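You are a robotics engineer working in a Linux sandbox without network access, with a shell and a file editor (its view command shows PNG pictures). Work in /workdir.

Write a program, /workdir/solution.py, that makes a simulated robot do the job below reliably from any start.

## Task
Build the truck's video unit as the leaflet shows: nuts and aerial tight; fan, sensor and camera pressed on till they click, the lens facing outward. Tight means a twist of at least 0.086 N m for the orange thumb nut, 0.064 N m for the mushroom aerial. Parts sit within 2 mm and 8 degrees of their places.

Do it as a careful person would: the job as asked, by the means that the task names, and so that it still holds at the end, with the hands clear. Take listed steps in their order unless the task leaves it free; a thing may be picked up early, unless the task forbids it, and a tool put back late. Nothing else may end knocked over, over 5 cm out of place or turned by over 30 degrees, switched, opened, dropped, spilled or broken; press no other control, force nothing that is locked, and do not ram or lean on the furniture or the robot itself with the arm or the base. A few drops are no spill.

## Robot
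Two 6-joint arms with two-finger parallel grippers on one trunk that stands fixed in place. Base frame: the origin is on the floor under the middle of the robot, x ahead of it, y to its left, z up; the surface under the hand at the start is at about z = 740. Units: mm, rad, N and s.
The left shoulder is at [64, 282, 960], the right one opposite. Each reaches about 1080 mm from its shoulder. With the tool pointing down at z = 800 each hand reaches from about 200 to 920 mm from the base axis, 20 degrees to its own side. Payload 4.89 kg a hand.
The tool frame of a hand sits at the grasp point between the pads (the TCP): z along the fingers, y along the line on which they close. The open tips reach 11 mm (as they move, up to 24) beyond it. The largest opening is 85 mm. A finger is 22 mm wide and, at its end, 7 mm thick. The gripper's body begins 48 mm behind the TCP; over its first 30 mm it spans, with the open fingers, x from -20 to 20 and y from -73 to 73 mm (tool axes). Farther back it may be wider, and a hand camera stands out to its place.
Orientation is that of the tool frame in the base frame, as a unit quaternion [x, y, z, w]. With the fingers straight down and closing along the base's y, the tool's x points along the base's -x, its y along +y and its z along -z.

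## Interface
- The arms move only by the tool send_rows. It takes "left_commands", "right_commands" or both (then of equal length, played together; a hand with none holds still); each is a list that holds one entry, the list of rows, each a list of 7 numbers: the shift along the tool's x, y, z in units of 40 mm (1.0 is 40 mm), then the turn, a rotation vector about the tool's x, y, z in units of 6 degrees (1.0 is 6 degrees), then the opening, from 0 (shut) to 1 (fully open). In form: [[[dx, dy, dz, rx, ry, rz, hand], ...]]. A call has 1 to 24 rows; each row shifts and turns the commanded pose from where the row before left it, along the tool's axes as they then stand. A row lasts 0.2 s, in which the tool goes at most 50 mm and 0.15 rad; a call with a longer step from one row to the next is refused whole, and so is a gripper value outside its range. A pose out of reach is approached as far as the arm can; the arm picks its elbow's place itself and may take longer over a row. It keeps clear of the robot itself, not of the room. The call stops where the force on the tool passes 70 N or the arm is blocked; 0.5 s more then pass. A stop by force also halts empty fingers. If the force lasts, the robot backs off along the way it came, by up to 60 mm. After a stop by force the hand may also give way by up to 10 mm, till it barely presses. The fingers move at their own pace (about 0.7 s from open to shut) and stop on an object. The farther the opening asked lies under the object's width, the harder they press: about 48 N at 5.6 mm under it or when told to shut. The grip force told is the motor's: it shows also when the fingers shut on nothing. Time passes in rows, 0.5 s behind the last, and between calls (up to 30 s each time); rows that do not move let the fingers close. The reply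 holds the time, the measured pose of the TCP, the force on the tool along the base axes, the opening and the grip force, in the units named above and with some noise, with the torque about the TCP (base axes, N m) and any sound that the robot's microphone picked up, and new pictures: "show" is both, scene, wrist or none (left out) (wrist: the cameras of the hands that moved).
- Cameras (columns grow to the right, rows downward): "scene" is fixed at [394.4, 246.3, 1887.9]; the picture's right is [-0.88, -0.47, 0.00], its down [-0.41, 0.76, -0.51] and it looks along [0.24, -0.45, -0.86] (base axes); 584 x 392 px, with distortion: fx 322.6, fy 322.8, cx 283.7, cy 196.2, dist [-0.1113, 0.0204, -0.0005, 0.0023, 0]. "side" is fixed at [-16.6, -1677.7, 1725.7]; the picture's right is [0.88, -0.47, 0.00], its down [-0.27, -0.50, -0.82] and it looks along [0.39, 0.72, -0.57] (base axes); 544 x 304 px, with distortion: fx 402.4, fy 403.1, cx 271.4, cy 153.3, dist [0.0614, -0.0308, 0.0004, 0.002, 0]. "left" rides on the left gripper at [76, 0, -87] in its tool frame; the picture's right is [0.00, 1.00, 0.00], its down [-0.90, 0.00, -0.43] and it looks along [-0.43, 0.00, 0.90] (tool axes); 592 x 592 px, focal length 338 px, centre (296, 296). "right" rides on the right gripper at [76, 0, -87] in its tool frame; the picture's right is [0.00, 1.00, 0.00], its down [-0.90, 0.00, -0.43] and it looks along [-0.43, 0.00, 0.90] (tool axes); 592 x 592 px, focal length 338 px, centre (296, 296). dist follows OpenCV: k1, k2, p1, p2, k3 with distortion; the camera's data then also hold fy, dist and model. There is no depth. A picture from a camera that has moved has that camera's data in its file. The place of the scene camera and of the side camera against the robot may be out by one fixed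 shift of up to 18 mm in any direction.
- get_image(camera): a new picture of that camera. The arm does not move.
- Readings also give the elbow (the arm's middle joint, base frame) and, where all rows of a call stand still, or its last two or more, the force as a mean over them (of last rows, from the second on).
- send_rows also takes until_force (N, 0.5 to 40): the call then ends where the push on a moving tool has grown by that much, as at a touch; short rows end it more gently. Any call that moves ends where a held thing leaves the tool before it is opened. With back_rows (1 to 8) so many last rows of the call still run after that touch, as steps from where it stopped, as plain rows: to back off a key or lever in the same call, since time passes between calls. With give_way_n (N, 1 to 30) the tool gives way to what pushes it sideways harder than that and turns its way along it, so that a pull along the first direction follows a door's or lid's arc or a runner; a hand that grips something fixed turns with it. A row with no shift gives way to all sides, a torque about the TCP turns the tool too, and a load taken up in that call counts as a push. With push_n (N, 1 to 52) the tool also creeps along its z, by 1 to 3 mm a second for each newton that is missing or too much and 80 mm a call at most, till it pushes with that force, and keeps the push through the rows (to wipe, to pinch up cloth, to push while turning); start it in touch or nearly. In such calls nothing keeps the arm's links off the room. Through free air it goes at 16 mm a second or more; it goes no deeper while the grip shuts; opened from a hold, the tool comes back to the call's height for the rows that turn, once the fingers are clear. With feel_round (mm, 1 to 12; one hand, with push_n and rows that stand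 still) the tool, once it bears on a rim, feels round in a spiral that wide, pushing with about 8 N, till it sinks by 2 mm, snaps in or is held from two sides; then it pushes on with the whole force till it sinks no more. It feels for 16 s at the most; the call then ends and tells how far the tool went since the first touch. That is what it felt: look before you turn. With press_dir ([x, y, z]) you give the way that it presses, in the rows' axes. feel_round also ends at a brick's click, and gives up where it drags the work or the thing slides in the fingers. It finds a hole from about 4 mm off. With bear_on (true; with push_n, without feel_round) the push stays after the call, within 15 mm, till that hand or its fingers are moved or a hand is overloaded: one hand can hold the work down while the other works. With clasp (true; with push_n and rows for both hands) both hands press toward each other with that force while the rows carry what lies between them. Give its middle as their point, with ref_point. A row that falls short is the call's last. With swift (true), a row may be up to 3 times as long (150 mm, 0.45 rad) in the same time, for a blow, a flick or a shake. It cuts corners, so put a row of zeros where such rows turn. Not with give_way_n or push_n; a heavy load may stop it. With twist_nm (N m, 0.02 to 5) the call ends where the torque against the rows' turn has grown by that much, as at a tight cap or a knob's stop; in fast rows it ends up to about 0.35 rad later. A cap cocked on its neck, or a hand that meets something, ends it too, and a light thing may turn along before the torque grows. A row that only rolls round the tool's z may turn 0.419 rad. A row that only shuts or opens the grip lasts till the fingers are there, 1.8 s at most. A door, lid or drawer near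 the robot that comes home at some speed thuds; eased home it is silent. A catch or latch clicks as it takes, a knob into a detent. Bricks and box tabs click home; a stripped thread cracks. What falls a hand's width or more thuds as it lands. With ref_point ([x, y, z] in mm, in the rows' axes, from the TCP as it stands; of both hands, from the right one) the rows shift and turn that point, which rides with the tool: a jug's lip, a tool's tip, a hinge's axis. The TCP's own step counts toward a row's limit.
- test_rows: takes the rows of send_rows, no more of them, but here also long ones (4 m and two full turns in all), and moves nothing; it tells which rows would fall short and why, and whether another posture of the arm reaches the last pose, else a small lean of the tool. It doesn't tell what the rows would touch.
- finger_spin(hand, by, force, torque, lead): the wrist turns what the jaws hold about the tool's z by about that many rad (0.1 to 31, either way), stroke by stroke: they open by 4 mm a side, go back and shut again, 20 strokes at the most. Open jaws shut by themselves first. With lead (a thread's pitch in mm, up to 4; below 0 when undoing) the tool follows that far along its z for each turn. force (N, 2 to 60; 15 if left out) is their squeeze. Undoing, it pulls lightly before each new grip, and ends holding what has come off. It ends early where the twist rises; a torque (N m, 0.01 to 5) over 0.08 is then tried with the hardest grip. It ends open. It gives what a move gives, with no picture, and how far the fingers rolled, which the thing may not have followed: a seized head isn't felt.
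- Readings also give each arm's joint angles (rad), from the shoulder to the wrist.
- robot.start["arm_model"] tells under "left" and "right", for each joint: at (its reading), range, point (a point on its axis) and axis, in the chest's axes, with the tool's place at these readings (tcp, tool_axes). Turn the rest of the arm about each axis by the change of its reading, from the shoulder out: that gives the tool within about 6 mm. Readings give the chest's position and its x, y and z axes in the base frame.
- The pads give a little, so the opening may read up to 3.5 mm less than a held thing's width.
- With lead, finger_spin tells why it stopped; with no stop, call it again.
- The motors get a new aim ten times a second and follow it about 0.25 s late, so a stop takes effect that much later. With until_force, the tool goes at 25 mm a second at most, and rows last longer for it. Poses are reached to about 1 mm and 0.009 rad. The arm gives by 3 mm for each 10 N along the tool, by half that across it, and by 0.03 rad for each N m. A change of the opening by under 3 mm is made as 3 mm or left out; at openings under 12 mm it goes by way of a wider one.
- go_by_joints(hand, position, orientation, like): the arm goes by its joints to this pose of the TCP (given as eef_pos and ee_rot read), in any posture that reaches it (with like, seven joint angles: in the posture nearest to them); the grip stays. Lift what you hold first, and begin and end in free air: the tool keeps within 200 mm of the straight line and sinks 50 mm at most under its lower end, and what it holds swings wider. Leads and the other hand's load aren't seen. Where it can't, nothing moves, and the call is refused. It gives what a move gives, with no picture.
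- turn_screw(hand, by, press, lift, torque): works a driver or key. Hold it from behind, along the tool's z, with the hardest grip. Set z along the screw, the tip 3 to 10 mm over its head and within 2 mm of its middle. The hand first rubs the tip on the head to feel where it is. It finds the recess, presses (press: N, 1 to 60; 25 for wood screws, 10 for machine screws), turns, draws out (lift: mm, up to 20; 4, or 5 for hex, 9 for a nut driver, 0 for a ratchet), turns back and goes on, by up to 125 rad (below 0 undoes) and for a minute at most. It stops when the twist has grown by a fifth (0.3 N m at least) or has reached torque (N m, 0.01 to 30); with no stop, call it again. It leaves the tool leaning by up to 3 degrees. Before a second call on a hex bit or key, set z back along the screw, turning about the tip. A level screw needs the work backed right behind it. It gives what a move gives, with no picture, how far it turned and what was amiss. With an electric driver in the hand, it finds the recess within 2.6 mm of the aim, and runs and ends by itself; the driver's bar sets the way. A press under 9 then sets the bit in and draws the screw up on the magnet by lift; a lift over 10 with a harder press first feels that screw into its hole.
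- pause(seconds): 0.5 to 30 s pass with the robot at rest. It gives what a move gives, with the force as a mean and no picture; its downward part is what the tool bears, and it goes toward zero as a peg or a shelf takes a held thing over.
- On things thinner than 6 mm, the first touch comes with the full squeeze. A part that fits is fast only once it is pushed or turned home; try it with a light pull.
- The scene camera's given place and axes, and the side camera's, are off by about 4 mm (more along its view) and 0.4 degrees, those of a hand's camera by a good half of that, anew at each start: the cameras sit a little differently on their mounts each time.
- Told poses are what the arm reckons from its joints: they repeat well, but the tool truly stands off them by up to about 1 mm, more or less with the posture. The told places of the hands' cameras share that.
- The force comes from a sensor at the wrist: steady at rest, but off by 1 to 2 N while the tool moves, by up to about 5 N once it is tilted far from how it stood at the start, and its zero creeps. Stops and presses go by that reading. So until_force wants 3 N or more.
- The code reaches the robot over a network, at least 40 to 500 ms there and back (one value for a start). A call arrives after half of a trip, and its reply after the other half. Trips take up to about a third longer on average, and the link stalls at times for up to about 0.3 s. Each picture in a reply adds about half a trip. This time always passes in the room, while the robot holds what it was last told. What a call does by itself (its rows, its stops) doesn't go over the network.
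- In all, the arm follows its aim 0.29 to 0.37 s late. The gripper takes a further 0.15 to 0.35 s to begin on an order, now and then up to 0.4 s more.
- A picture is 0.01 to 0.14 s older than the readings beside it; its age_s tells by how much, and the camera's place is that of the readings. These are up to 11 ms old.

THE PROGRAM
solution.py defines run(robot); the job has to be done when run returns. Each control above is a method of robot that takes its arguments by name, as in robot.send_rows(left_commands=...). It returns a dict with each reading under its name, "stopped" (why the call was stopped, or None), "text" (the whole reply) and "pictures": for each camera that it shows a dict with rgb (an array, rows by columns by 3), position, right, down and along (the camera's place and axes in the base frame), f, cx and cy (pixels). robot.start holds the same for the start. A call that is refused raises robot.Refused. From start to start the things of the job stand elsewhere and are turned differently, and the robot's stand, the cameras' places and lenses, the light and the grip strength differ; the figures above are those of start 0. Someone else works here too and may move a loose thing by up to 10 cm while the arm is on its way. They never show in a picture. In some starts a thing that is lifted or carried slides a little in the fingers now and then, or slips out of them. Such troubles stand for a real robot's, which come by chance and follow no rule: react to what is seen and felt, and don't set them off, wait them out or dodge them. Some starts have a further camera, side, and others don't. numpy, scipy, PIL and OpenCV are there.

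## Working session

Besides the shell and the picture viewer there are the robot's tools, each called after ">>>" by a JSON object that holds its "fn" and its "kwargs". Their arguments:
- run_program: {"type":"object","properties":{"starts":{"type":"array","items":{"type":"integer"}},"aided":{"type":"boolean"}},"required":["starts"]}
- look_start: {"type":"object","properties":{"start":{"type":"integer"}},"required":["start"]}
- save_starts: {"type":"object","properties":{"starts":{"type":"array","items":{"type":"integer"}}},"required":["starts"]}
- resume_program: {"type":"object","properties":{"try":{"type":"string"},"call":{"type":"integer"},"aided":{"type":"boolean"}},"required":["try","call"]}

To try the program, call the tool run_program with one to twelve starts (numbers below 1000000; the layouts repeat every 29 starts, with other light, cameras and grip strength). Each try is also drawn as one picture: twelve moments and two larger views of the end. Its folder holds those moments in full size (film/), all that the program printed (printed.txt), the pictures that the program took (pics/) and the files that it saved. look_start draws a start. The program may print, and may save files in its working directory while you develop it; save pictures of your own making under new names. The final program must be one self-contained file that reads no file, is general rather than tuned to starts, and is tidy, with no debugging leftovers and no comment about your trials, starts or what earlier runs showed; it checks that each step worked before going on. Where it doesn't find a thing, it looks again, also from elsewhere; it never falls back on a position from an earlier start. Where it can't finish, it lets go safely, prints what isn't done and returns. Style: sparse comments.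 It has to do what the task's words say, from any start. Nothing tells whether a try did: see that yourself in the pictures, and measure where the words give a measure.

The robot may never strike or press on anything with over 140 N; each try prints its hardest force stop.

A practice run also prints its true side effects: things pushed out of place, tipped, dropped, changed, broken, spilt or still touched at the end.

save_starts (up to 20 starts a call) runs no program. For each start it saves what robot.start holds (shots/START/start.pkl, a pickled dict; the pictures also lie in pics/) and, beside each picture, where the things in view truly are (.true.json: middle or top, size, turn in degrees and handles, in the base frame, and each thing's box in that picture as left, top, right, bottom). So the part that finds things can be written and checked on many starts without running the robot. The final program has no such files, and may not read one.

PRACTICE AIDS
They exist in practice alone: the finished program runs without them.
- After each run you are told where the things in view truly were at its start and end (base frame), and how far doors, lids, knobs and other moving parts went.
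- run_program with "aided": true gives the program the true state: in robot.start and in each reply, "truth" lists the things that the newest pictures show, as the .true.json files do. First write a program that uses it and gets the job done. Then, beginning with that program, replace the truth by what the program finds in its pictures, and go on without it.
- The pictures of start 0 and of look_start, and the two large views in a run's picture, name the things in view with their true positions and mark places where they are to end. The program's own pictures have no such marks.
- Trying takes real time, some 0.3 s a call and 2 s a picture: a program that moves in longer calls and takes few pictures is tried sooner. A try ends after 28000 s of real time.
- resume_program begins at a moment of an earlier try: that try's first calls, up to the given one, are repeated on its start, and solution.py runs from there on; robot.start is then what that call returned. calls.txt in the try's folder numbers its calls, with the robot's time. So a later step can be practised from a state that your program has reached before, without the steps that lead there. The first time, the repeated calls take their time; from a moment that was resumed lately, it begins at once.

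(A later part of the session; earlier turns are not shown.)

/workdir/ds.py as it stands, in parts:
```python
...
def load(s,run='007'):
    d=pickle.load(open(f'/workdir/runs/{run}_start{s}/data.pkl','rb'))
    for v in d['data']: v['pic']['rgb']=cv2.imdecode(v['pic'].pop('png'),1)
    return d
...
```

```bash
cd /workdir && cat p3_job.py; cat dev.py; cat build.sh; cat lg.sh
```

```text
# ---------------------------------------------------------------- the job

# where a part goes on the mount, how high its underside ends, and how high it first meets its pin
Step = namedtuple('Step', 'kind x y seat entry')
STEPS = ([Step('grommet', x, y, 0, h) for x, y, h in PINS[:4]] + [Step('green board', 0, 0, 10, 40)]
         + [Step('standoff', x, y, 12, h) for x, y, h in PINS[:4]] + [Step('purple board', 0, 0, 26, 40)]
         + [Step('nut', x, y, 28, h) for x, y, h in PINS[:2]]
         + [Step('fan', 0, 0, 38, 46), Step('camera', -58, 0, 0, 8), Step('sensor', 58, -17, 0, 7.5), Step('aerial', *JACK, 4, 12)])
TIGHT = {'nut': .086, 'aerial': .064}
CLICKS = ('fan', 'camera', 'sensor')
SPACERS = ('grommet', 'standoff')
SLANT_TIP = {'grommet': -1, 'standoff': 0, 'nut': 10, 'aerial': 51}  # where along a lying part the leaning finger tips go
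CLEAR = 56  # height over the plate at which things are carried


class Job:
    def __init__(self, robot):
        self.robot = robot
        self.arms = {side: Arm(robot, side) for side in ('left', 'right')}
        self.arm = self.mount = self.held = None
        self.plate_z, self.surveyed, self.close = {}, {}, []
        self.loose, self.placed, self.failed = [], [], []
        self.searches = 0

    # ---- moving about

    def park(self, arm):
        arm.move(Pose(arm.aim.R, np.r_[arm.aim.t[:2], max(arm.aim.t[2], 900)]))
        arm.move(Pose(DOWN, [430, 430 * arm.sign, 1050]))

    def use(self, side):
        arm = self.arms[side]
        if arm is not self.arm:
            self.park(self.arms['left' if side == 'right' else 'right'])
            self.arm = arm
            if side in self.plate_z:
                self.mount.t[2] = self.plate_z[side]
        return arm

    def aloft(self, tool):
        """The pose, raised until hand and load pass over the whole unit."""
        points = [hand_points(0, 85)] + (self.held.hulls() if self.held else [])
        return tool.shifted(EZ * max(self.mount.t[2] + CLEAR - tool(np.vstack(points))[:, 2].min(), 0))

    def travel(self, target, opening=None):
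        """Up, across, and to a halt at or above the target."""
        arm, start, end = self.arm, self.aloft(self.arm.aim), self.aloft(target)
        if start.t[2] > arm.aim.t[2] + 2:
            arm.move(start, pace=25)
        arm.move(end, opening)

    def look_from(self, tool):
        self.travel(self.arm.within_reach(tool), None if self.held else 85)
        return self.arm.look()

    def mounted(self):
        return [self.mount(h) for h in FITTINGS + [h for p in self.placed for h in p.hulls()]]

    def room(self, without=None):
        hulls = [self.mount(h) for h in FIXTURE] + self.mounted() + [h for p in self.loose if p is not without for h in p.hulls()]
        return Room(self.mount, hulls, [v for views in self.surveyed.values() for v in views] + self.close)

    # ---- looking

    def locate_mount(self):
        arm = self.use('right')
        for x, y in ((620, -20), (520, 60), (720, 60), (620, -200), (600, 200)):
            arm.move(arm.within_reach(Pose(DOWN, [x, y, 1060])), 85)
            self.mount = find_mount(arm.look())
            if self.mount:
                return
        raise Trouble('the mount was not found')

    def get_bearings(self, side):
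        arm = self.use(side)
        views = []
        for R in (about(EZ, -75), about(EY, -22), np.eye(3), about(EX, -22 * arm.sign), about(EZ, 75)):
            R = R @ DOWN
            views.append(self.look_from(Pose(R, self.mount.t - R @ (LENS + 190 * unit(np.array([-.26, 0, .97]))))))
        learn_wood(arm.eye, self.mount, views)
        self.mount = calibrate(arm.eye, self.mount, views)
        self.plate_z[side] = self.mount.t[2]
        self.survey([(-60, 60), (-60, 200), (70, 200), (70, 60)], views[2:3])

    def survey(self, places, views=(), yaw=0):
        """Looks over this arm's half of the work and notes the loose parts."""
        arm, centre = self.arm, self.mount.t
        views = list(views) + [self.look_from(Pose(about(EZ, yaw) @ DOWN, centre + [x, y * arm.sign, 140])) for x, y in places]
        self.surveyed[arm.side] = views
        self.note(find_parts(views, self.in_bounds, self.mounted()))

    def in_bounds(self, spot):
        x, y, _ = spot - self.mount.t
        return -300 < x < 200 and abs(y) < 420

    def note(self, parts):
        for part in parts:
            self.loose = [p for p in self.loose if np.linalg.norm(p.middle - part.middle) > (20 if p.kind == part.kind else 6)] + [part]

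    def search(self):
        """Another survey, from new places each time."""
        self.searches += 1
        shift, yaw = [(0, 0), (-45, 30), (25, -30), (-100, 0)][self.searches % 4]
        self.use(self.arm.side if self.searches % 2 else 'left' if self.arm.side == 'right' else 'right')
        self.survey([(x + shift, y) for x, y in ((-70, 20), (-70, 170), (-70, 300), (60, 300), (60, 170), (60, 20))], yaw=yaw)

    def inspect(self, spot):
        """Two close views of a spot; what they show there replaces what was known."""
        arm = self.arm
        for yaw in np.array([0, 45, 90, 135]) * arm.sign:
            R = about(EZ, -yaw) @ DOWN
            over = np.r_[spot[:2], self.mount.t[2] + 95]
            poses = [Pose(R, over - R @ [x, y, 0]) for x, y in ((68, 0), (0, 30 * arm.sign))]
            if all(arm.solve(p) is not None and p.t[0] < self.mount.t[0] + 175 for p in poses):
                break
        self.close = [self.look_from(p) for p in poses]
        self.loose = [p for p in self.loose if np.hypot(*(p.middle - spot)[:2]) > 45]
        found = find_parts(self.close, lambda s: self.in_bounds(s) and np.hypot(*(s - spot)[:2]) < 130, self.mounted())
        self.note(found)
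        return found

    def locate(self, kind):
        """A loose part of that kind, just seen from close by."""
        def bother(part):
            far_side = (part.middle[1] > 0) != (self.arm.side == 'left')
            return far_side + 3 * len(self.shunned(part)) + 10 * max(.4 - part.score, 0) + 2 * (angle(part.axis, EZ) > 20)

        for _ in range(12):
            known = [p for p in self.loose if p.kind == kind]
            if not known:
                self.search()
                continue
            part = min(known, key=bother)
            if abs(part.middle[1]) > 60 and np.hypot(*(part.middle - self.arm.pivots[0])[:2]) > 780:
                self.use('left' if part.middle[1] > 0 else 'right')
            seen = [p for p in self.inspect(part.middle) if p.kind == kind and np.hypot(*(p.middle - part.middle)[:2]) < 35]
            if seen:
                return min(seen, key=lambda p: np.linalg.norm(p.middle - part.middle))
        raise Trouble(f'no {kind} was found')

    def shunned(self, part):
        return [closing for spot, closing in self.failed if np.linalg.norm(spot - part.middle) < 12]

    def check_hold(self, view):
        """Measures how the part sits in the hand."""
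        kind, tool = self.held.kind, self.arm.pose
        seen = fit(kind, tool * self.held.pose, [view], shift=(3, .5, .3), turn=(1, 4, 1), axes=tool.R, spans=(8, 5, 3, 2, 2))
        seen.pose = tool.inv() * seen.pose
        self.held = seen

    def check_mount(self, view):
        seen = fit('plate', self.mount, [view], shift=(5, 5, .05), turn=(.01, .01, 3), spans=(10, 6, 3, 2))
        self.mount = seen.pose
        return seen

    # ---- taking and setting down

    def take(self, part):
        grasp = plan_grasp(self.arm, part, self.room(without=part), self.shunned(part))
        if grasp is None:
            self.failed.append((part.middle, EZ))
            raise Trouble(f'no way to take the {part.kind}')
        self.failed.append((part.middle, grasp.pose.R[:, 1]))
        arm, room = self.arm, self.room()
        points = hand_points(grasp.grip.width, grasp.grip.width + SPARE)
        drop = max(4 - room.gap(grasp.pose(points), wide=True), 4 + max(h[:, 2].max() for h in part.hulls()) - grasp.pose(points)[:, 2].min())
        self.travel(grasp.pose, grasp.grip.width + SPARE)
        arm.settle(grasp.pose.shifted(EZ * drop), EZ * 24, within=.6)
        self.close_on(part, grasp, drop)
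        self.failed.pop()
        self.loose.remove(part)

    def close_on(self, part, grasp, drop):
        arm = self.arm
        if arm.lower(drop, until=4):
            if arm.pose.t[2] > grasp.pose.t[2] + 2.5:
                raise Trouble(f'the fingers met something over the {part.kind}')
            arm.rise(.8)
        arm.jaws(0)
        if not -4 < arm.opening - grasp.grip.width < 1.5:
            raise Trouble(f'the fingers did not get the {part.kind}')
        pose = arm.pose.inv() * part.pose
        middle, closing = pose(grasp.grip.contact.mean(0)), pose.R @ grasp.axis
        self.held = Part(part.kind, pose.turned(swing(closing, EY * np.sign(closing[1])), middle).shifted(-EY * middle[1]))
        self.grasp = grasp

    def let_go(self):
        self.arm.jaws(self.grasp.grip.width + SPARE)
        self.held = None

    def free_place(self, attitude, holds):
        """A pose on the open board for the held part in that attitude, with room for the hand in each of the holds."""
        arm, room, kind, grip = self.arm, self.room(), self.held.kind, self.grasp.grip
        level = room.table + BOARD[2]
        spots = self.mount(box(np.arange(-220, 221, 10), np.arange(-80, 81, 10), [-PLATE[2]]))
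        wish = self.mount.t + [-10, 150 * arm.sign, 0]
        spots = spots[np.argsort(np.linalg.norm(spots - wish, axis=1))]
        hand = hand_points(grip.width, grip.width + SPARE)
        for radius in (grip.width / 2 + 28, grip.width / 2 + 14):
            disc = np.vstack([ring(r, 0, n=int(r)) for r in np.arange(4, radius, 5)])
            for spot in spots[(abs(room.height(spots[:, None] + disc, wide=True) - level) < .5).all(1)][::3]:
                places = []
                for yaw in range(0, 360, 30):
                    part = Part(kind, Pose(about(EZ, yaw) @ attitude, spot))
                    part.pose.t += np.r_[(spot - part.pose(grip.contact.mean(0)))[:2], level - part.lowest()]
                    tools = [part.pose * h.inv() for h in holds]
                    points = np.vstack([t(hand) for t in tools] + part.hulls())
                    under = room.height(points, wide=True)
                    if ((under < level + .5) | (points[:, 2] > under + 8)).all() and room.risk(points) < .5:
                        places.append((angle(tools[0].R[:, 0], arm.pose.R[:, 0]), yaw, part.pose, tools))
                for _, _, pose, tools in sorted(places):
                    if all(arm.solve(t) is not None and arm.solve(self.aloft(t)) is not None for t in tools):
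                        return pose
        raise Trouble('no free place on the board')

    def set_down(self, place):
        """Lowers the held part till it touches the board, opens, and returns the part as it then rests."""
        arm = self.arm
        self.travel(place * self.held.pose.inv())
        self.check_hold(arm.look())
        arm.move((place * self.held.pose.inv()).shifted(EZ * 8), pace=25)
        if not arm.lower(14, until=3):
            raise Trouble('the board was not felt')
        part = Part(self.held.kind, arm.pose * self.held.pose, 1.)
        part.pose.t[2] = place.t[2]
        self.let_go()
        return part

    def level_attitude(self, lean):
        """The held part's rotation with its axis that far from upright, the jaws level and the hand above."""
        axis = self.held.axis
        across = EY if abs(axis[1]) < .5 else EX
        ups = [about(across, a) @ axis for a in (lean, -lean)]
        up = min(ups, key=lambda u: u[2])
        return swing(DOWN @ up, EZ) @ DOWN @ self.held.pose.R

    def slant(self):
        """Lays the part down and takes it again with the hand leaning toward its top, so that it can be stood up."""
        arm, held, grip = self.arm, self.held, self.grasp.grip
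        lying = self.level_attitude(86 if held.kind == 'aerial' else 90)
        side = np.sign(held.axis[0])
        lean = np.radians(40 if side > 0 else 50)
        axis = np.array([side * np.cos(lean), 0, -np.sin(lean)])
        up = np.array([-side * np.sin(lean), 0, -np.cos(lean)])
        hold = Pose(swing(held.axis, axis) @ held.pose.R,
                    EZ * tip_z(grip.width) - axis * SLANT_TIP[held.kind] - up * (11 * np.sin(lean) + 1.2 - grip.width / 2))
        part = self.set_down(self.free_place(lying, [held.pose, hold]))
        self.loose.append(part)
        tool = part.pose * hold.inv()
        arm.rise(3)
        arm.settle(tool.shifted(EZ * 3), EZ * 24, within=.6)
        self.close_on(part, self.grasp._replace(pose=tool), 3)
        self.loose.remove(part)

    def fetch(self, kind):
        """Ends with a part of that kind in the hand, held so that it can go onto its pin."""
        for _ in range(6):
            self.take(self.locate(kind))
            if kind in SPACERS and (self.arm.pose.R @ self.held.axis)[2] < .5 and self.held.axis[0] < 0:
                self.held.pose = self.held.pose * Pose(DOWN, EZ * HEIGHT[kind])
            tilt = angle(self.arm.pose.R @ self.held.axis, EZ)
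            sideways = self.grasp.grip is GRIPS[kind][0]
            if tilt > 50 and kind in SLANT_TIP and sideways and abs(tilt - 90) < 15:
                self.slant()
                if kind in SPACERS:
                    return
                tilt = 0
            elif tilt < 50 and self.well_held():
                return
            self.loose.append(self.set_down(self.free_place(self.level_attitude(0 if tilt < 50 else 90), [self.held.pose])))
        raise Trouble(f'the {kind} could not be taken the right way up')

    def well_held(self):
        kind, grip = self.held.kind, self.grasp.grip
        tips = self.held.pose.inv()(hand_points(grip.width, grip.width)[:28])
        if grip.floor is None or not -1.2 < tips[:, 2].min() - grip.floor < 3:
            return False
        aside = abs(self.held.pose(grip.contact.mean(0))[0])
        return angle(self.held.axis, -EZ) < 3 and aside < 1.5 if kind in TIGHT else angle(self.held.axis, -EZ) < 20

    # ---- fitting

    def seat_for(self, step):
        """The held part's pose on the mount (in the mount's frame), and how far short of it the fingers must stop."""
        arm, room, width = self.arm, self.room(), self.grasp.grip.width
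        hand, options = hand_points(width, width + SPARE), []
        for yaw in [0] if step.kind == 'camera' else [0, 180] if 'board' in step.kind else range(0, 360, 15):
            seat = Pose(about(EZ, yaw), [step.x, step.y, step.seat])
            tool = self.mount * seat * self.held.pose.inv()
            if arm.solve(tool) is not None and arm.solve(self.aloft(tool)) is not None:
                short = max(.8 - room.gap(tool(hand)), 0)
                tool = tool.shifted(EZ * short)
                cost = short - .3 * min(room.gap(tool(hand), wide=True), 0) + room.risk(tool(hand)) + .01 * angle(tool.R[:, 0], arm.pose.R[:, 0])
                options.append((cost, yaw, seat, short))
        if not options:
            raise Trouble(f'the place of the {step.kind} is out of reach')
        return min(options)[2:]

    def height(self):
        """The height of the held part's underside over the plate."""
        return self.arm.pose(self.held.pose.t)[2] - self.mount.t[2]

    def thread_on(self, step):
        """Brings the held part onto its pin; returns how far short of the seat it has to be let go."""
        arm = self.arm
        seat, short = self.seat_for(step)
        tool = self.aloft(self.mount * seat * self.held.pose.inv())
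        over = unit(tool.R @ [-.2, 0, 1])
        sight = tool(LENS) + over * (self.mount.t[2] - tool(LENS)[2]) / over[2] * (over[2] > -.9)
        view = self.look_from(tool.shifted((self.mount.t - sight) * [1, 1, 0]))
        self.check_mount(view)
        self.check_hold(view)
        hover = (self.mount * seat * self.held.pose.inv()).shifted(EZ * (step.entry - step.seat + 3))
        self.travel(hover)
        arm.settle(hover, self.held.pose.t)
        if arm.lower(8, until=4) and self.height() > step.entry - 2.5:
            self.feel()
        return seat, short

    def feel(self):
        arm = self.arm
        arm.act(arm.send([[0.] * 6 + [0.]] * 2, push_n=8, feel_round=3, press_dir=(arm.pose.R.T @ -EZ).tolist()))

    def install(self, step):
        arm = None
        self.fetch(step.kind)
        arm = self.arm
        seat, short = self.thread_on(step)
        if step.kind in TIGHT:
            arm.lower(self.height() - step.seat + 2, until=5)
            for _ in range(4):
                arm.act(self.robot.finger_spin(hand=arm.side, by=12, force=30, torque=1.3 * TIGHT[step.kind], lead=2))
                if self.height() < step.seat + 1: break
        elif step.kind in CLICKS:
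            arm.lower(self.height() - step.seat + 2, until=5)
            for f in (15, 30, 48):
                arm.act(arm.send([[0.] * 6 + [0.]] * 4, push_n=f, press_dir=(arm.pose.R.T @ -EZ).tolist()))
        else:
            arm.lower(self.height() - step.seat - short + (2 if short < 1 else 0), until=12)
        self.height()
        self.let_go()
        self.placed.append(Part(step.kind, seat))
        self.travel(arm.aim, self.grasp.grip.width + SPARE)
        self.look_from(Pose(DOWN, self.mount.t + [step.y + 30, -step.x, 90]))

    def recover(self):
        arm = self.arm
        arm.aim = arm.pose
        if arm.opening > 3 and arm.grip == 0:
            arm.jaws(arm.opening + SPARE)
        self.held = None
        self.travel(arm.aim)

    def build(self):
        self.locate_mount()
        for side in ('right', 'left'):
            self.get_bearings(side)
        for step in STEPS:
            for _ in range(3):
                try:
                    self.install(step)
                    break
                except Trouble as trouble:
                    print(trouble)
                    self.recover()
        self.park(self.arm)


def run(robot):
    Job(robot).build()


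# ======== DEV ONLY ========
import pickle, time, traceback, sys, os
np.set_printoptions(precision=2, suppress=True, linewidth=200)
LOG = None
def log(*a):
    print(*a, file=LOG, flush=True)
def fmt(x):
    if isinstance(x, Pose): return 'P(%.1f %.1f %.1f|z%s h%.0f)' % (*x.t, np.round(x.R[:, 2], 2), heading(x.R[:, 0]))
    if isinstance(x, Part): return '<%s %.1f %.1f %.1f ax%s s%.2f low%.1f>' % (x.kind, *x.middle, np.round(x.axis, 2), x.score, x.lowest())
    if isinstance(x, Grasp): return 'G(%s w%g cost%.1f)' % (fmt(x.pose), x.grip.width, x.cost)
    if isinstance(x, Step): return 'Step%s' % (tuple(x),)
    if isinstance(x, (list, tuple)): return '[' + ', '.join(fmt(y) for y in x[:20]) + ']'
    if isinstance(x, (float, np.floating)): return '%.2f' % x
    if isinstance(x, (View, Room, Arm)): return type(x).__name__
    if isinstance(x, np.ndarray): return str(x).replace('\n', '')
    return str(x)
class Proxy:
    def __init__(s, r): s.r = r; s.start = r.start; s.Refused = r.Refused; s.n = BASE; s.truth = []; s.t = 0
    def __getattr__(s, name):
        def call(**k):
            o = getattr(s.r, name)(**k); s.n += 1; s.t = o.get('t', s.t)
            if 'truth' in o and name == 'get_image': s.truth = o['truth']
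            side = k.get('hand') or k.get('camera') or ('left' if 'left_commands' in k else 'right' if 'right_commands' in k else JOB.arm.side if JOB.arm else 'right')
            if name == 'get_image':
                log('      #%d picture %s' % (s.n, side))
                PICS.append(dict(n=s.n, side=side, pic={a: b for a, b in o['pictures'][side].items() if a != 'rgb'}, truth=o.get('truth'), tool=(JOB.arm.pose.R, JOB.arm.pose.t), w=JOB.arm.opening,
                                 eye=(JOB.arm.eye.offset, JOB.arm.eye.wood), held=JOB.held and (JOB.held.kind, JOB.held.pose.R, JOB.held.pose.t), mount=JOB.mount and (JOB.mount.R, JOB.mount.t.copy()), ctx=list(STACK)))
            elif name != 'pause':
                kk = {a: (len(b[0]) if 'commands' in a else b) for a, b in k.items() if a != 'press_dir'}
                extra = [l for l in o['text'].split('\n') if not l.startswith(('left_', 'right_', 't:', 'chest')) and l.strip() and 'joints allow' not in l]
                log('      #%d t%.1f %s %s -> %s F%s w%.1f %s' % (s.n, s.t, '' if name == 'send_rows' else name, ' '.join('%s=%s' % (a.replace('_commands', ''), b) for a, b in kk.items()), o[side + '_eef_pos'], o[side + '_contact_force'], o[side + '_opening'], ' | '.join(extra).replace('the force on the tool changed by as much as was asked; the commanded pose now lies on the row\'s line, as far along as the tool got','TOUCH').replace(' (left hand)','')[:600]))
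            return o
        return call
STACK = []; PICS = []; BASE = 0; JOB = None
def trace(owner, name, after=None):
    f = getattr(owner, name) if isinstance(owner, type) else owner[name]
    def g(*a, **k):
        if name == 'install': checkpoint()
        log(' ' * len(STACK) + '>', name, fmt([x for x in a if not isinstance(x, (Job, Arm, Room, View))]) if name != 'find_parts' else '')
        STACK.append(name)
        try: r = f(*a, **k)
        except Trouble as e:
            if not hasattr(e, 'told'): log('!!! TROUBLE', e); e.told = 1
            raise
        finally: STACK.pop()
        x = after(a[0], r) if after else '' if r is None else fmt(r)
        if x: log(' ' * len(STACK) + '<', name, x)
        return r
    setattr(owner, name, g) if isinstance(owner, type) else owner.__setitem__(name, g)
def near_truth(job, p):
    T = [t for t in job.robot.truth if p.kind.split()[0] in t['name']]
    if not T: return ''
    t = min(T, key=lambda t: np.linalg.norm(p.middle - t['centre']))
    return ' truth %s tilt %s yaw %s' % (t['centre'], t['tilt'], t['yaw'])
def checkpoint():
    r = JOB.robot
    def slim(v):
        w = object.__new__(View); w.__dict__ = dict(v.__dict__, rgb=None, bits=None, hidden=None); return w
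    d = dict(JOB.__dict__, robot=None, close=[], surveyed={k: [slim(v) for v in vs] for k, vs in JOB.surveyed.items()})
    for a in JOB.arms.values(): a.robot = None; a.reply = None
    import zlib, io
    b = io.BytesIO(); P = pickle.Pickler(b)
    def enc(x):
        if isinstance(x, (Pose, Part, Arm, Eye, View)): return {'__c': type(x).__name__, 'id': id(x), 'd': enc(x.__dict__)}
        if isinstance(x, (Grasp, Step, Grip)): return None
        if isinstance(x, dict): return {k: enc(v) for k, v in x.items()}
        if isinstance(x, (list, tuple)): return [enc(v) for v in x]
        return x
    open('ck_%d.z' % r.n, 'wb').write(zlib.compress(pickle.dumps(enc(d)), 1))
    for a in JOB.arms.values(): a.robot = r
    pickle.dump(PICS, open('pics.pkl', 'wb'))
    log('CHECKPOINT call', r.n, 'placed', len(JOB.placed), 'cpu %.0f' % time.process_time())
def restore(path, robot):
    import zlib
    seen = {}
    def dec(x):
        if isinstance(x, dict) and '__c' in x:
            if x['id'] not in seen:
                seen[x['id']] = o = object.__new__(globals()[x['__c']]); o.__dict__ = dec(x['d'])
            return seen[x['id']]
        if isinstance(x, dict): return {k: dec(v) for k, v in x.items()}
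        if isinstance(x, list): return [dec(v) for v in x]
        return x
    job = object.__new__(Job); job.__dict__ = dec(pickle.loads(zlib.decompress(open(path, 'rb').read())))
    job.robot = robot
    for a in job.arms.values(): a.robot = robot
    return job
for n in TRACED:
    if hasattr(Job, n): trace(Job, n)
trace(Job, 'locate', lambda j, r: fmt(r) + near_truth(j, r))
trace(Job, 'check_hold', lambda j, r: fmt(j.held) + ' ' + fmt(r))
trace(Job, 'close_on', lambda j, r: fmt(j.held))
trace(Job, 'check_mount', lambda j, r: fmt(j.mount) + ' yaw %.2f s%.2f' % (heading(j.mount.R[:, 0]), r.score))
trace(globals(), 'plan_grasp'); trace(globals(), 'find_parts')
def run(robot):
    global LOG, JOB, BASE
    LOG = open('log.txt', 'w')
    if RESUME: BASE = int(RESUME.split('ck_')[1][:-2])
    p = Proxy(robot)
    try:
        if RESUME:
            JOB = restore(RESUME, p); JOB.locate_mount = lambda: None; JOB.get_bearings = lambda s: None
            del STEPS[:len(JOB.placed)]
        else: JOB = Job(p)
        del STEPS[STOP:]
        JOB.build()
    except Exception:
        log(traceback.format_exc()); print(traceback.format_exc()[-600:])
    pickle.dump(PICS, open('pics.pkl', 'wb'))
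    print('placed', len(JOB.placed), 'cpu %.0f' % time.process_time())
#!/bin/bash
# build.sh [STOP] [RESUME]   |  build.sh final
cd /workdir
cat p1_vision.py p2_arm.py p3_job.py > core.py
if [ "$1" = final ]; then cp core.py solution.py; exit; fi
{ cat core.py; echo "STOP=${1:-99}; RESUME='${2}'"; echo "TRACED='install fetch take slant set_down free_place seat_for thread_on feel height inspect search let_go recover get_bearings press tighten verify seated slide_down'.split()"; cat dev.py; } > solution.py
python -c "import ast;ast.parse(open('solution.py').read())"
#!/bin/bash
sed -E 's/(left|right) joints allow[^]]*\]//; s/the force on the tool changed by as much.*got/TOUCH/; s/\(left hand\)//' "$@"
```

```bash
cd /workdir; ls runs; ls runs/009*; ls start0 start0/pics; cat ds.py dv.py t2.py mont.py
```

```text
003_start0
004_start0
005_start0
006_start1
006_start2
006_start4
006_start8
007_start0
007_start12
007_start13
007_start16
007_start19
007_start20
007_start21
007_start26
007_start3
007_start6
008_start0
009_start0
009_start13
009_start19
009_start3
runs/009_start0:
calls.txt
ck_150.z
ck_251.z
ck_273.z
ck_275.z
ck_280.z
ck_61.z
ck_98.z
film
film.png
log.txt
pics
pics.pkl
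printed.txt
solution.py

runs/009_start13:
calls.txt
ck_125.z
ck_159.z
ck_195.z
ck_61.z
ck_92.z
film
film.png
log.txt
pics
pics.pkl
printed.txt
solution.py

runs/009_start19:
calls.txt
ck_131.z
ck_193.z
ck_308.z
ck_322.z
ck_338.z
ck_61.z
ck_93.z
film
film.png
log.txt
pics
pics.pkl
printed.txt
solution.py

runs/009_start3:
calls.txt
ck_149.z
ck_183.z
ck_219.z
ck_248.z
ck_274.z
ck_347.z
ck_417.z
ck_61.z
ck_96.z
film
film.png
log.txt
pics
pics.pkl
printed.txt
solution.py
start0:
pics

start0/pics:
000_left.json
000_left.png
000_right.json
000_right.png
000_scene.json
000_scene.png
000_side.json
000_side.png
import pickle,cv2,glob,numpy as np
def load(s,run='007'):
    d=pickle.load(open(f'/workdir/runs/{run}_start{s}/data.pkl','rb'))
    for v in d['data']: v['pic']['rgb']=cv2.imdecode(v['pic'].pop('png'),1)
    return d
S=[0,3,6,12,13,16,19,20,21,26]
def proj(p,X):
    d=np.asarray(X,float)-p['position']; z=d@p['along']
    return np.stack([p['cx']+p['f']*(d@p['right'])/z,p['cy']+p['f']*(d@p['down'])/z],-1),z
def cropat(im,u,h,n):
    A=np.array([[n/(2*h),0,n/2-.5-u[0]*n/(2*h)],[0,n/(2*h),n/2-.5-u[1]*n/(2*h)]])
    return cv2.warpAffine(im,A,(n,n),flags=cv2.INTER_CUBIC)
def grid(ims,cols):
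    ims=list(ims)
    while len(ims)%cols: ims.append(ims[0]*0)
    return np.vstack([np.hstack(ims[i:i+cols]) for i in range(0,len(ims),cols)])
def partviews(d,name,xy):
    return [v for v in d['data'] if v['tag']=='part:%s:%d,%d'%(name,xy[0],xy[1])]
def find(d,key):
    return [t for t in d['start_truth'] if key in t['name']]
from ds import *
import p1_vision as V
from p1_vision import *
CAL=pickle.load(open('cal.pkl','rb'))
NAME={'red grommet':'grommet','brass standoff':'standoff','orange thumb nut':'nut','mushroom aerial':'aerial','green power board':'green board','purple transmitter board':'purple board','round fan':'fan','yellow position sensor':'sensor','white camera':'camera'}
def getviews(s):
    d=load(s); eyes={}
    for side in('left','right'):
        e=Eye(); e.offset=np.array(CAL[(s,side)][2]); eyes[side]=e
    for v in d['data']: v['view']=View(v['pic'],eyes[v['side']],Pose(v['R'],v['p']),v['w'])
    for side in eyes:
        c=CAL[(s,side)][0]; out=[]
        P=np.array([[x,y,746] for x in np.r_[-90:-50:4,50:90:4] for y in range(-100,100,4)])+[c[0],c[1],0]
        for v in d['data']:
            if v['side']==side and v['tag']=='calib':
                u=v['view'].project(P); ok=v['view'].sees(u)
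                out.append(np.array(tones(v['view'].sample(u[None])[0],np.zeros(3))).T[ok])
        eyes[side].wood=np.float32(np.median(np.vstack(out),0))
    return d
def draw(view,part,h=None,n=200,centre=None):
    c=part.middle if centre is None else centre
    u=view.project(c); h=(h or 12+HEIGHT[part.kind]*.45+(22 if 'board' in part.kind else 8 if part.kind in('fan','sensor') else 0))*338/view.depth(c)
    im=cropat(view.rgb,u,h,n).copy(); k=n/(2*h)
    for p,X,nn in outline(SHAPES[part.kind],part.pose,view):
        for q in (view.project(X)-u)*k+n/2-.5: cv2.circle(im,tuple(np.int32(q*8)),6,(0,255,255),-1,cv2.LINE_AA,3)
    return im
from dv import *
import time,sys
kinds=sys.argv[1].split(','); N=int(sys.argv[2]) if len(sys.argv)>2 else 10
ims=[]
for s in S:
    d=getviews(s)
    for t in d['start_truth']:
        k=NAME.get(t['name'])
        if k not in kinds: continue
        vs=partviews(d,t['name'],t['centre'])
        if not vs: continue
        tt=[x for v in vs for x in v['truth'] if x['name']==t['name']]
        if not tt: continue
        t=min(tt,key=lambda x:np.linalg.norm(np.array(x['centre'])-t['centre']))
        views=[v['view'] for v in vs]; c=np.array(t['centre'])
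        col,lo,hi,_=CLUES[k]
        sp=[(np.linalg.norm(p-c),p,y,v) for v in views for p,a,y in patches(v,(likeness(col,*tones(np.float32(v.rgb),v.eye.wood))>.5)&(v.hidden==0),751+10*(k=='camera')) if lo<a<hi]
        if not sp: print(s,k,'no patch'); continue
        _,p,y,v=min(sp,key=lambda x:x[0])
        P=fit_best(k,guesses(k,v,p,y),views)
        ims.append(np.hstack([draw(v,P,n=175) for v in views]))
        cv2.putText(ims[-1],'%d %.2f c%.2f t%.0f/%d low%.1f'%(s,P.score,colour_match(k,P.pose,views),angle(P.axis,EZ),t['tilt'],P.lowest()),(3,12),0,.45,(255,255,255),1)
        cv2.putText(ims[-1],'%.1f %.1f %.1f'%tuple(P.middle-c),(3,170),0,.45,(255,255,255),1)
cv2.imwrite('v/a.png',grid(ims[:N],5)[...,::-1])
import sys,cv2,numpy as np
# mont.py out scale cols rot files...
out,sc,cols,rot=sys.argv[1],float(sys.argv[2]),int(sys.argv[3]),int(sys.argv[4])
ims=[]
for f in sys.argv[5:]:
    a=cv2.imread(f)
    if rot: a=a[::-1,::-1].copy()
    a=cv2.resize(a,None,fx=sc,fy=sc,interpolation=cv2.INTER_CUBIC if sc>1 else cv2.INTER_AREA)
    cv2.putText(a,f.split('/')[-1][:-4],(5,15),0,0.5,(0,255,255),1); ims.append(a)
h=max(i.shape[0] for i in ims);w=max(i.shape[1] for i in ims)
ims=[np.pad(i,((0,h-i.shape[0]),(0,w-i.shape[1]),(0,0))) for i in ims]
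while len(ims)%cols: ims.append(ims[0]*0)
cv2.imwrite(out,np.vstack([np.hstack(ims[i:i+cols]) for i in range(0,len(ims),cols)]))
```

View /workdir/start0/pics/000_scene.png

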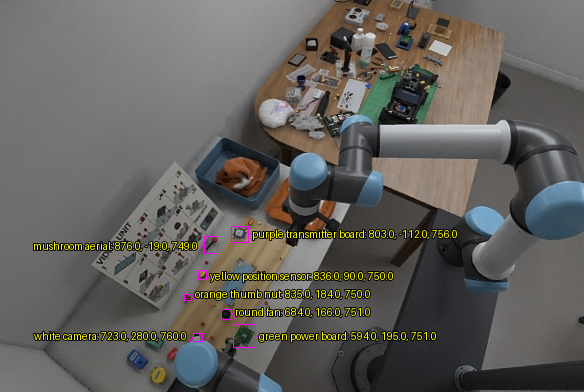

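```bash
cd /workdir && ./lg.sh runs/009_start13/log.txt | cut -c1-260 | sed -n 55,175p; python -c "
import pickle
s=pickle.load(open('shots/0/start.pkl','rb'))
print(s['arm_model'])"
```

```text
      #64 picture left
      #65 t87.7  left=2 -> [757.4, 89.9, 845.8] F[0.6, 0.6, -0.4] w85.3 
      #67 picture left
    > find_parts 
    < find_parts [<green board 660.3 200.5 752.4 ax[-0.  0.  1.] s0.54 low745.7>, <grommet 757.5 118.4 752.0 ax[ 0.01 -0.01  1.  ] s0.57 low746.9>, <standoff 772.8 83.8 753.3 ax[-0.03  0.    1.  ] s0.38 low746.2>]
   < inspect [<green board 660.3 200.5 752.4 ax[-0.  0.  1.] s0.54 low745.7>, <grommet 757.5 118.4 752.0 ax[ 0.01 -0.01  1.  ] s0.57 low746.9>, <standoff 772.8 83.8 753.3 ax[-0.03  0.    1.  ] s0.38 low746.2>]
  < locate <grommet 757.5 118.4 752.0 ax[ 0.01 -0.01  1.  ] s0.57 low746.9> truth [759.0, 119.0, 751.0] tilt 0 yaw -51.0
  > take [<grommet 757.5 118.4 752.0 ax[ 0.01 -0.01  1.  ] s0.57 low746.9>]
   > plan_grasp [<grommet 757.5 118.4 752.0 ax[ 0.01 -0.01  1.  ] s0.57 low746.9>, []]
   < plan_grasp G(P(757.7 118.1 772.6|z[-0.01  0.01 -1.  ] h-177) w11.5 cost1.5)
      #68 t91.1  left=1 -> [757.4, 118.1, 831.8] F[0.1, 0.5, -0.1] w18.4 
      #69 t92.3  left=2 -> [757.5, 117.9, 785.2] F[0.2, 0.4, 0.4] w18.4 
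   > close_on [<grommet 757.5 118.4 752.0 ax[ 0.01 -0.01  1.  ] s0.57 low746.9>, G(P(757.7 118.1 772.6|z[-0.01  0.01 -1.  ] h-177) w11.5 cost1.5), 13.18]
      #70 t93.8  left=4 until_force=4 -> [757.4, 118.2, 772.0] F[-0.2, 0.4, 0.0] w18.4 
      #71 t95.4  left=1 -> [757.4, 118.2, 772.1] F[-0.2, 0.2, 0.4] w11.6 
   < close_on <grommet -0.4 0.0 20.1 ax[ 0. -0. -1.] s0.00 low15.1>
 > thread_on [Step('grommet', -20, -20, 0, 40)]
  > seat_for [Step('grommet', -20, -20, 0, 40)]
  < seat_for [P(-20.0 -20.0 0.0|z[0. 0. 1.] h120), 0.02]
      #72 t96.9  left=3 -> [757.8, 118.1, 831.8] F[-0.3, 0.1, -0.5] w11.6 
      #73 t98.2  left=3 -> [734.4, 80.0, 831.8] F[0.6, 0.9, -0.4] w11.6 
      #75 picture left
  > check_mount []
  < check_mount P(663.7 54.6 751.2|z[0. 0. 1.] h-90) yaw -89.75 s0.57
  > check_hold []
  < check_hold <grommet -0.6 0.9 20.1 ax[ 0.04  0.   -1.  ] s0.31 low14.9> None
      #76 t101.0  left=3 -> [643.7, 73.3, 831.3] F[0.2, 0.6, -0.2] w11.6 
      #77 t102.0  left=1 -> [644.2, 73.3, 818.7] F[0.0, 0.3, 0.4] w11.6 
      #78 t103.0  left=1 -> [644.2, 73.3, 818.8] F[-0.3, 0.1, 0.2] w11.6 
      #79 t103.9  left=1 -> [644.8, 74.2, 819.9] F[0.1, 0.3, -0.4] w11.6 
      #80 t104.9  left=1 -> [643.4, 73.9, 820.1] F[0.1, 0.1, -0.3] w11.6 
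      #81 t106.0  left=1 -> [644.2, 73.3, 819.0] F[0.0, 0.4, -0.4] w11.6 
      #82 t106.9  left=1 -> [644.8, 74.0, 819.2] F[0.0, 0.1, -0.3] w11.6 
      #83 t107.9  left=1 -> [644.3, 73.5, 819.0] F[-0.1, 0.4, -0.6] w11.6 
      #84 t109.2  left=2 until_force=4 -> [644.3, 73.6, 815.0] F[0.2, 0.2, -0.4] w11.6  | stopped in row 2 : TOUCH
  > height []
  < height 38.64
  > feel []
      #85 t128.9  left=2 push_n=8 feel_round=3 -> [642.2, 75.3, 776.8] F[-3.3, -4.2, 9.2] w11.6  | the left tool went since the first touch: [-2.2, 1.9, -0.1]
 < thread_on [P(-20.0 -20.0 0.0|z[0. 0. 1.] h120), 0.02]
 > height []
 < height 0.44
      #86 t129.9  left=1 until_force=12 -> [642.4, 75.2, 776.8] F[-4.6, -4.7, 14.9] w11.6 
 > height []
 < height 0.44
 > let_go []
      #87 t131.9  left=1 -> [642.5, 75.3, 776.8] F[0.0, -0.6, 0.3] w18.1 
      #88 t133.3  left=3 -> [643.1, 77.5, 827.1] F[0.0, 0.1, -0.7] w18.4 
      #89 t134.2  left=1 -> [642.7, 75.1, 832.3] F[0.3, 0.4, -1.0] w18.4 
      #90 t136.2  left=3 -> [673.3, 74.2, 841.6] F[-0.2, 0.4, -0.5] w85.3 
      #92 picture left
CHECKPOINT call 92 placed 1 cpu 6
> install [Step('grommet', 20, 20, 0, 40)]
 > fetch [grommet]
  > locate [grommet]
   > inspect [[765.78 251.12 751.08]]
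      #93 t139.6  left=6 -> [833.4, 250.5, 845.9] F[-0.1, -0.1, -0.2] w85.3 
      #95 picture left
      #96 t142.2  left=2 -> [765.5, 221.5, 845.4] F[0.5, 0.2, -0.2] w85.3 
      #98 picture left
    > find_parts 
    < find_parts [<green board 660.2 200.1 752.6 ax[-0.01 -0.    1.  ] s0.53 low745.9>, <nut 652.1 258.0 750.5 ax[ 0.21  0.98 -0.03] s0.48 low742.2>, <grommet 765.0 250.7 751.3 ax[ 0.01 -0.01  1.  ] s0.55 low746.2>, <grommet 762.8 296.8 751.0 ax[0.   0.02 1.  
   < inspect [<green board 660.2 200.1 752.6 ax[-0.01 -0.    1.  ] s0.53 low745.9>, <nut 652.1 258.0 750.5 ax[ 0.21  0.98 -0.03] s0.48 low742.2>, <grommet 765.0 250.7 751.3 ax[ 0.01 -0.01  1.  ] s0.55 low746.2>, <grommet 762.8 296.8 751.0 ax[0.   0.02 1.  ] s0
  < locate <grommet 765.0 250.7 751.3 ax[ 0.01 -0.01  1.  ] s0.55 low746.2> truth [767.0, 251.0, 751.0] tilt 0 yaw -120.0
  > take [<grommet 765.0 250.7 751.3 ax[ 0.01 -0.01  1.  ] s0.55 low746.2>]
   > plan_grasp [<grommet 765.0 250.7 751.3 ax[ 0.01 -0.01  1.  ] s0.55 low746.2>, []]
   < plan_grasp G(P(765.3 250.5 771.9|z[-0.01  0.01 -1.  ] h-177) w11.5 cost1.6)
      #99 t145.6  left=1 -> [765.3, 250.1, 831.9] F[0.2, 0.4, -0.4] w18.4 
      #100 t146.8  left=2 -> [765.0, 249.9, 784.8] F[0.0, -0.2, -0.2] w18.4 
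      #101 t147.8  left=1 -> [765.8, 250.9, 784.4] F[0.0, 0.0, -0.6] w18.4 
      #102 t148.7  left=1 -> [764.9, 250.3, 785.7] F[0.0, -0.1, -0.4] w18.4 
   > close_on [<grommet 765.0 250.7 751.3 ax[ 0.01 -0.01  1.  ] s0.55 low746.2>, G(P(765.3 250.5 771.9|z[-0.01  0.01 -1.  ] h-177) w11.5 cost1.6), 13.12]
      #103 t150.3  left=4 until_force=4 -> [764.5, 250.9, 772.4] F[0.0, 0.2, -0.2] w18.4 
      #104 t151.7  left=1 -> [764.5, 250.9, 772.4] F[-0.1, 0.2, -0.2] w11.6 
   < close_on <grommet -0.8 -0.0 21.1 ax[ 0.  0. -1.] s0.00 low16.1>
 > thread_on [Step('grommet', 20, 20, 0, 40)]
  > seat_for [Step('grommet', 20, 20, 0, 40)]
  < seat_for [P(20.0 20.0 0.0|z[0. 0. 1.] h105), 0]
      #105 t153.1  left=3 -> [764.8, 249.8, 832.8] F[-0.3, -0.1, -0.3] w11.6 
      #106 t155.1  left=5 -> [738.6, 61.0, 833.4] F[0.1, 0.3, -0.4] w11.6 
      #108 picture left
  > check_mount []
  < check_mount P(662.7 55.1 751.2|z[-0.  0.  1.] h-90) yaw -89.59 s0.56
  > check_hold []
  < check_hold <grommet -1.4 0.7 21.1 ax[ 0.04  0.   -1.  ] s0.43 low15.9> None
      #109 t157.7  left=2 -> [682.1, 34.0, 832.8] F[0.5, 0.7, -0.4] w11.6 
      #110 t158.7  left=1 -> [682.2, 33.9, 819.8] F[0.0, 0.3, 0.1] w11.6 
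      #111 t159.7  left=1 -> [682.2, 33.9, 820.0] F[0.0, 0.2, 0.0] w11.6 
      #112 t160.6  left=1 -> [682.1, 35.3, 821.0] F[0.4, -0.1, -0.3] w11.6 
      #113 t161.6  left=1 -> [682.2, 33.8, 820.0] F[0.4, -0.3, -0.3] w11.6 
      #114 t162.6  left=1 -> [682.8, 34.7, 820.6] F[-0.3, -0.5, -0.5] w11.6 
      #115 t163.5  left=1 -> [681.5, 34.6, 820.8] F[0.0, -0.3, -0.5] w11.6 
      #116 t164.5  left=1 -> [682.3, 34.0, 819.7] F[0.0, -0.2, -0.2] w11.6 
      #117 t165.8  left=2 until_force=4 -> [682.6, 34.1, 816.0] F[-0.1, 0.2, -0.5] w11.6  | stopped in row 2 : TOUCH
  > height []
  < height 38.63
  > feel []
      #118 t185.4  left=2 push_n=8 feel_round=3 -> [680.1, 35.3, 777.3] F[-2.7, -5.7, 9.7] w11.1  | the left tool went since the first touch: [-2.2, 0.8, -0.1]
 < thread_on [P(20.0 20.0 0.0|z[0. 0. 1.] h105), 0]
 > height []
 < height -0.07
      #119 t186.4  left=1 until_force=12 -> [680.3, 35.4, 777.3] F[-1.5, -5.4, 11.8] w11.1 
 > height []
 < height -0.07
 > let_go []
      #120 t188.2  left=1 -> [680.4, 35.3, 777.4] F[0.1, -0.1, -0.1] w18.1 
      #121 t189.6  left=3 -> [680.3, 38.2, 827.7] F[-0.1, 0.1, -0.6] w18.1 
      #122 t190.5  left=1 -> [679.9, 34.7, 831.9] F[0.1, 0.1, -0.5] w18.1 
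      #123 t192.2  left=1 -> [712.2, 35.1, 840.3] F[-0.1, 0.0, -0.5] w85.3 
      #125 picture left
CHECKPOINT call 125 placed 2 cpu 6
> install [Step('grommet', -20, 20, 0, 33.3)]
 > fetch [grommet]
  > locate [grommet]
   > inspect [[762.82 296.79 750.96]]
      #126 t195.8  left=7 -> [831.6, 295.9, 845.7] F[0.0, -0.4, -0.2] w85.3 
      #128 picture left
      #129 t198.3  left=2 -> [763.3, 266.0, 845.7] F[0.2, 0.5, -0.6] w85.3 
      #131 picture left
    > find_parts 
    < find_parts [<nut 652.1 257.2 752.4 ax[ 0.22  0.98 -0.02] s0.54 low744.2>, <grommet 762.2 296.6 751.3 ax[ 0.02 -0.02  1.  ] s0.56 low746.2>]
{'left': {'at': [-0.03281, 0.08238, 0.0, 1.88618, 1.96908, 1.57097, -0.03264], 'range': [[-2.96706, 2.96706], [-1.65806, 1.95477], [0.0, 0.0], [0.03491, 2.86234], [-1.15192, 4.76475], [-2.96706, 2.96706], [-3.05433, 3.05433]], 'point': [[60.0, 420.0, 0.0], [64.5, 282.1, 0.0], [64.5, 282.1, 0.0], [95.2, 414.1, 423.6], [456.4, 426.0, 271.7], [460.5, 299.1, 271.7], [560.5, 302.4, 171.8]], 'axis': [[0.0, 0.0, -1.0], [-0.0328, 0.9995, 0.0], [0.0, 0.0, 0.0], [-0.0328, 0.9995, 0.0], [0.0328, -0.9995, 0.0], [0.9995, 0.0328, 0.0006], [-0.0006, -0.0002, 1.0]], 'slides': [False, False, False, False, False, False, False], 'tcp': [560.6, 302.4, 29.7], 'tool_axes': [[-1.0, -0.0001, -0.0006], [-0.0001, 1.0, 0.0002], [0.0006, 0.0002, -1.0]]}, 'right': {'at': [0.33545, 0.19181, 0.0, 1.57219, 1.7647, 1.57027, 0.33598], 'range': [[-2.96706, 2.96706], [-1.65806, 1.95477], [0.0, 0.0], [0.03491, 2.86234], [-1.15192, 4.76475], [-2.96706, 2.96706], [-3.05433, 3.05433]], 'point': [[60.0, -420.0, 0.0], [14.6, -289.7, 0.0], [14.6, -289.7, 0.0], [134.2, -386.7, 417.2], [497.5, -260.1, 341.9], [455.7, -140.2, 341.9], [550.1, -107.2, 242.0]], 'axis': [[0.0, 0.0, 1.0], [-0.3291, 0.9443, 0.0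], [0.0, 0.0, 0.0], [-0.3291, 0.9443, 0.0], [0.3291, -0.9443, 0.0], [-0.9443, -0.3291, -0.0008], [0.0005, 0.0008, -1.0]], 'slides': [False, False, False, False, False, False, False], 'tcp': [550.2, -107.1, 100.0], 'tool_axes': [[-1.0, 0.0007, -0.0005], [0.0007, 1.0, 0.0008], [0.0005, 0.0008, -1.0]]}}
```

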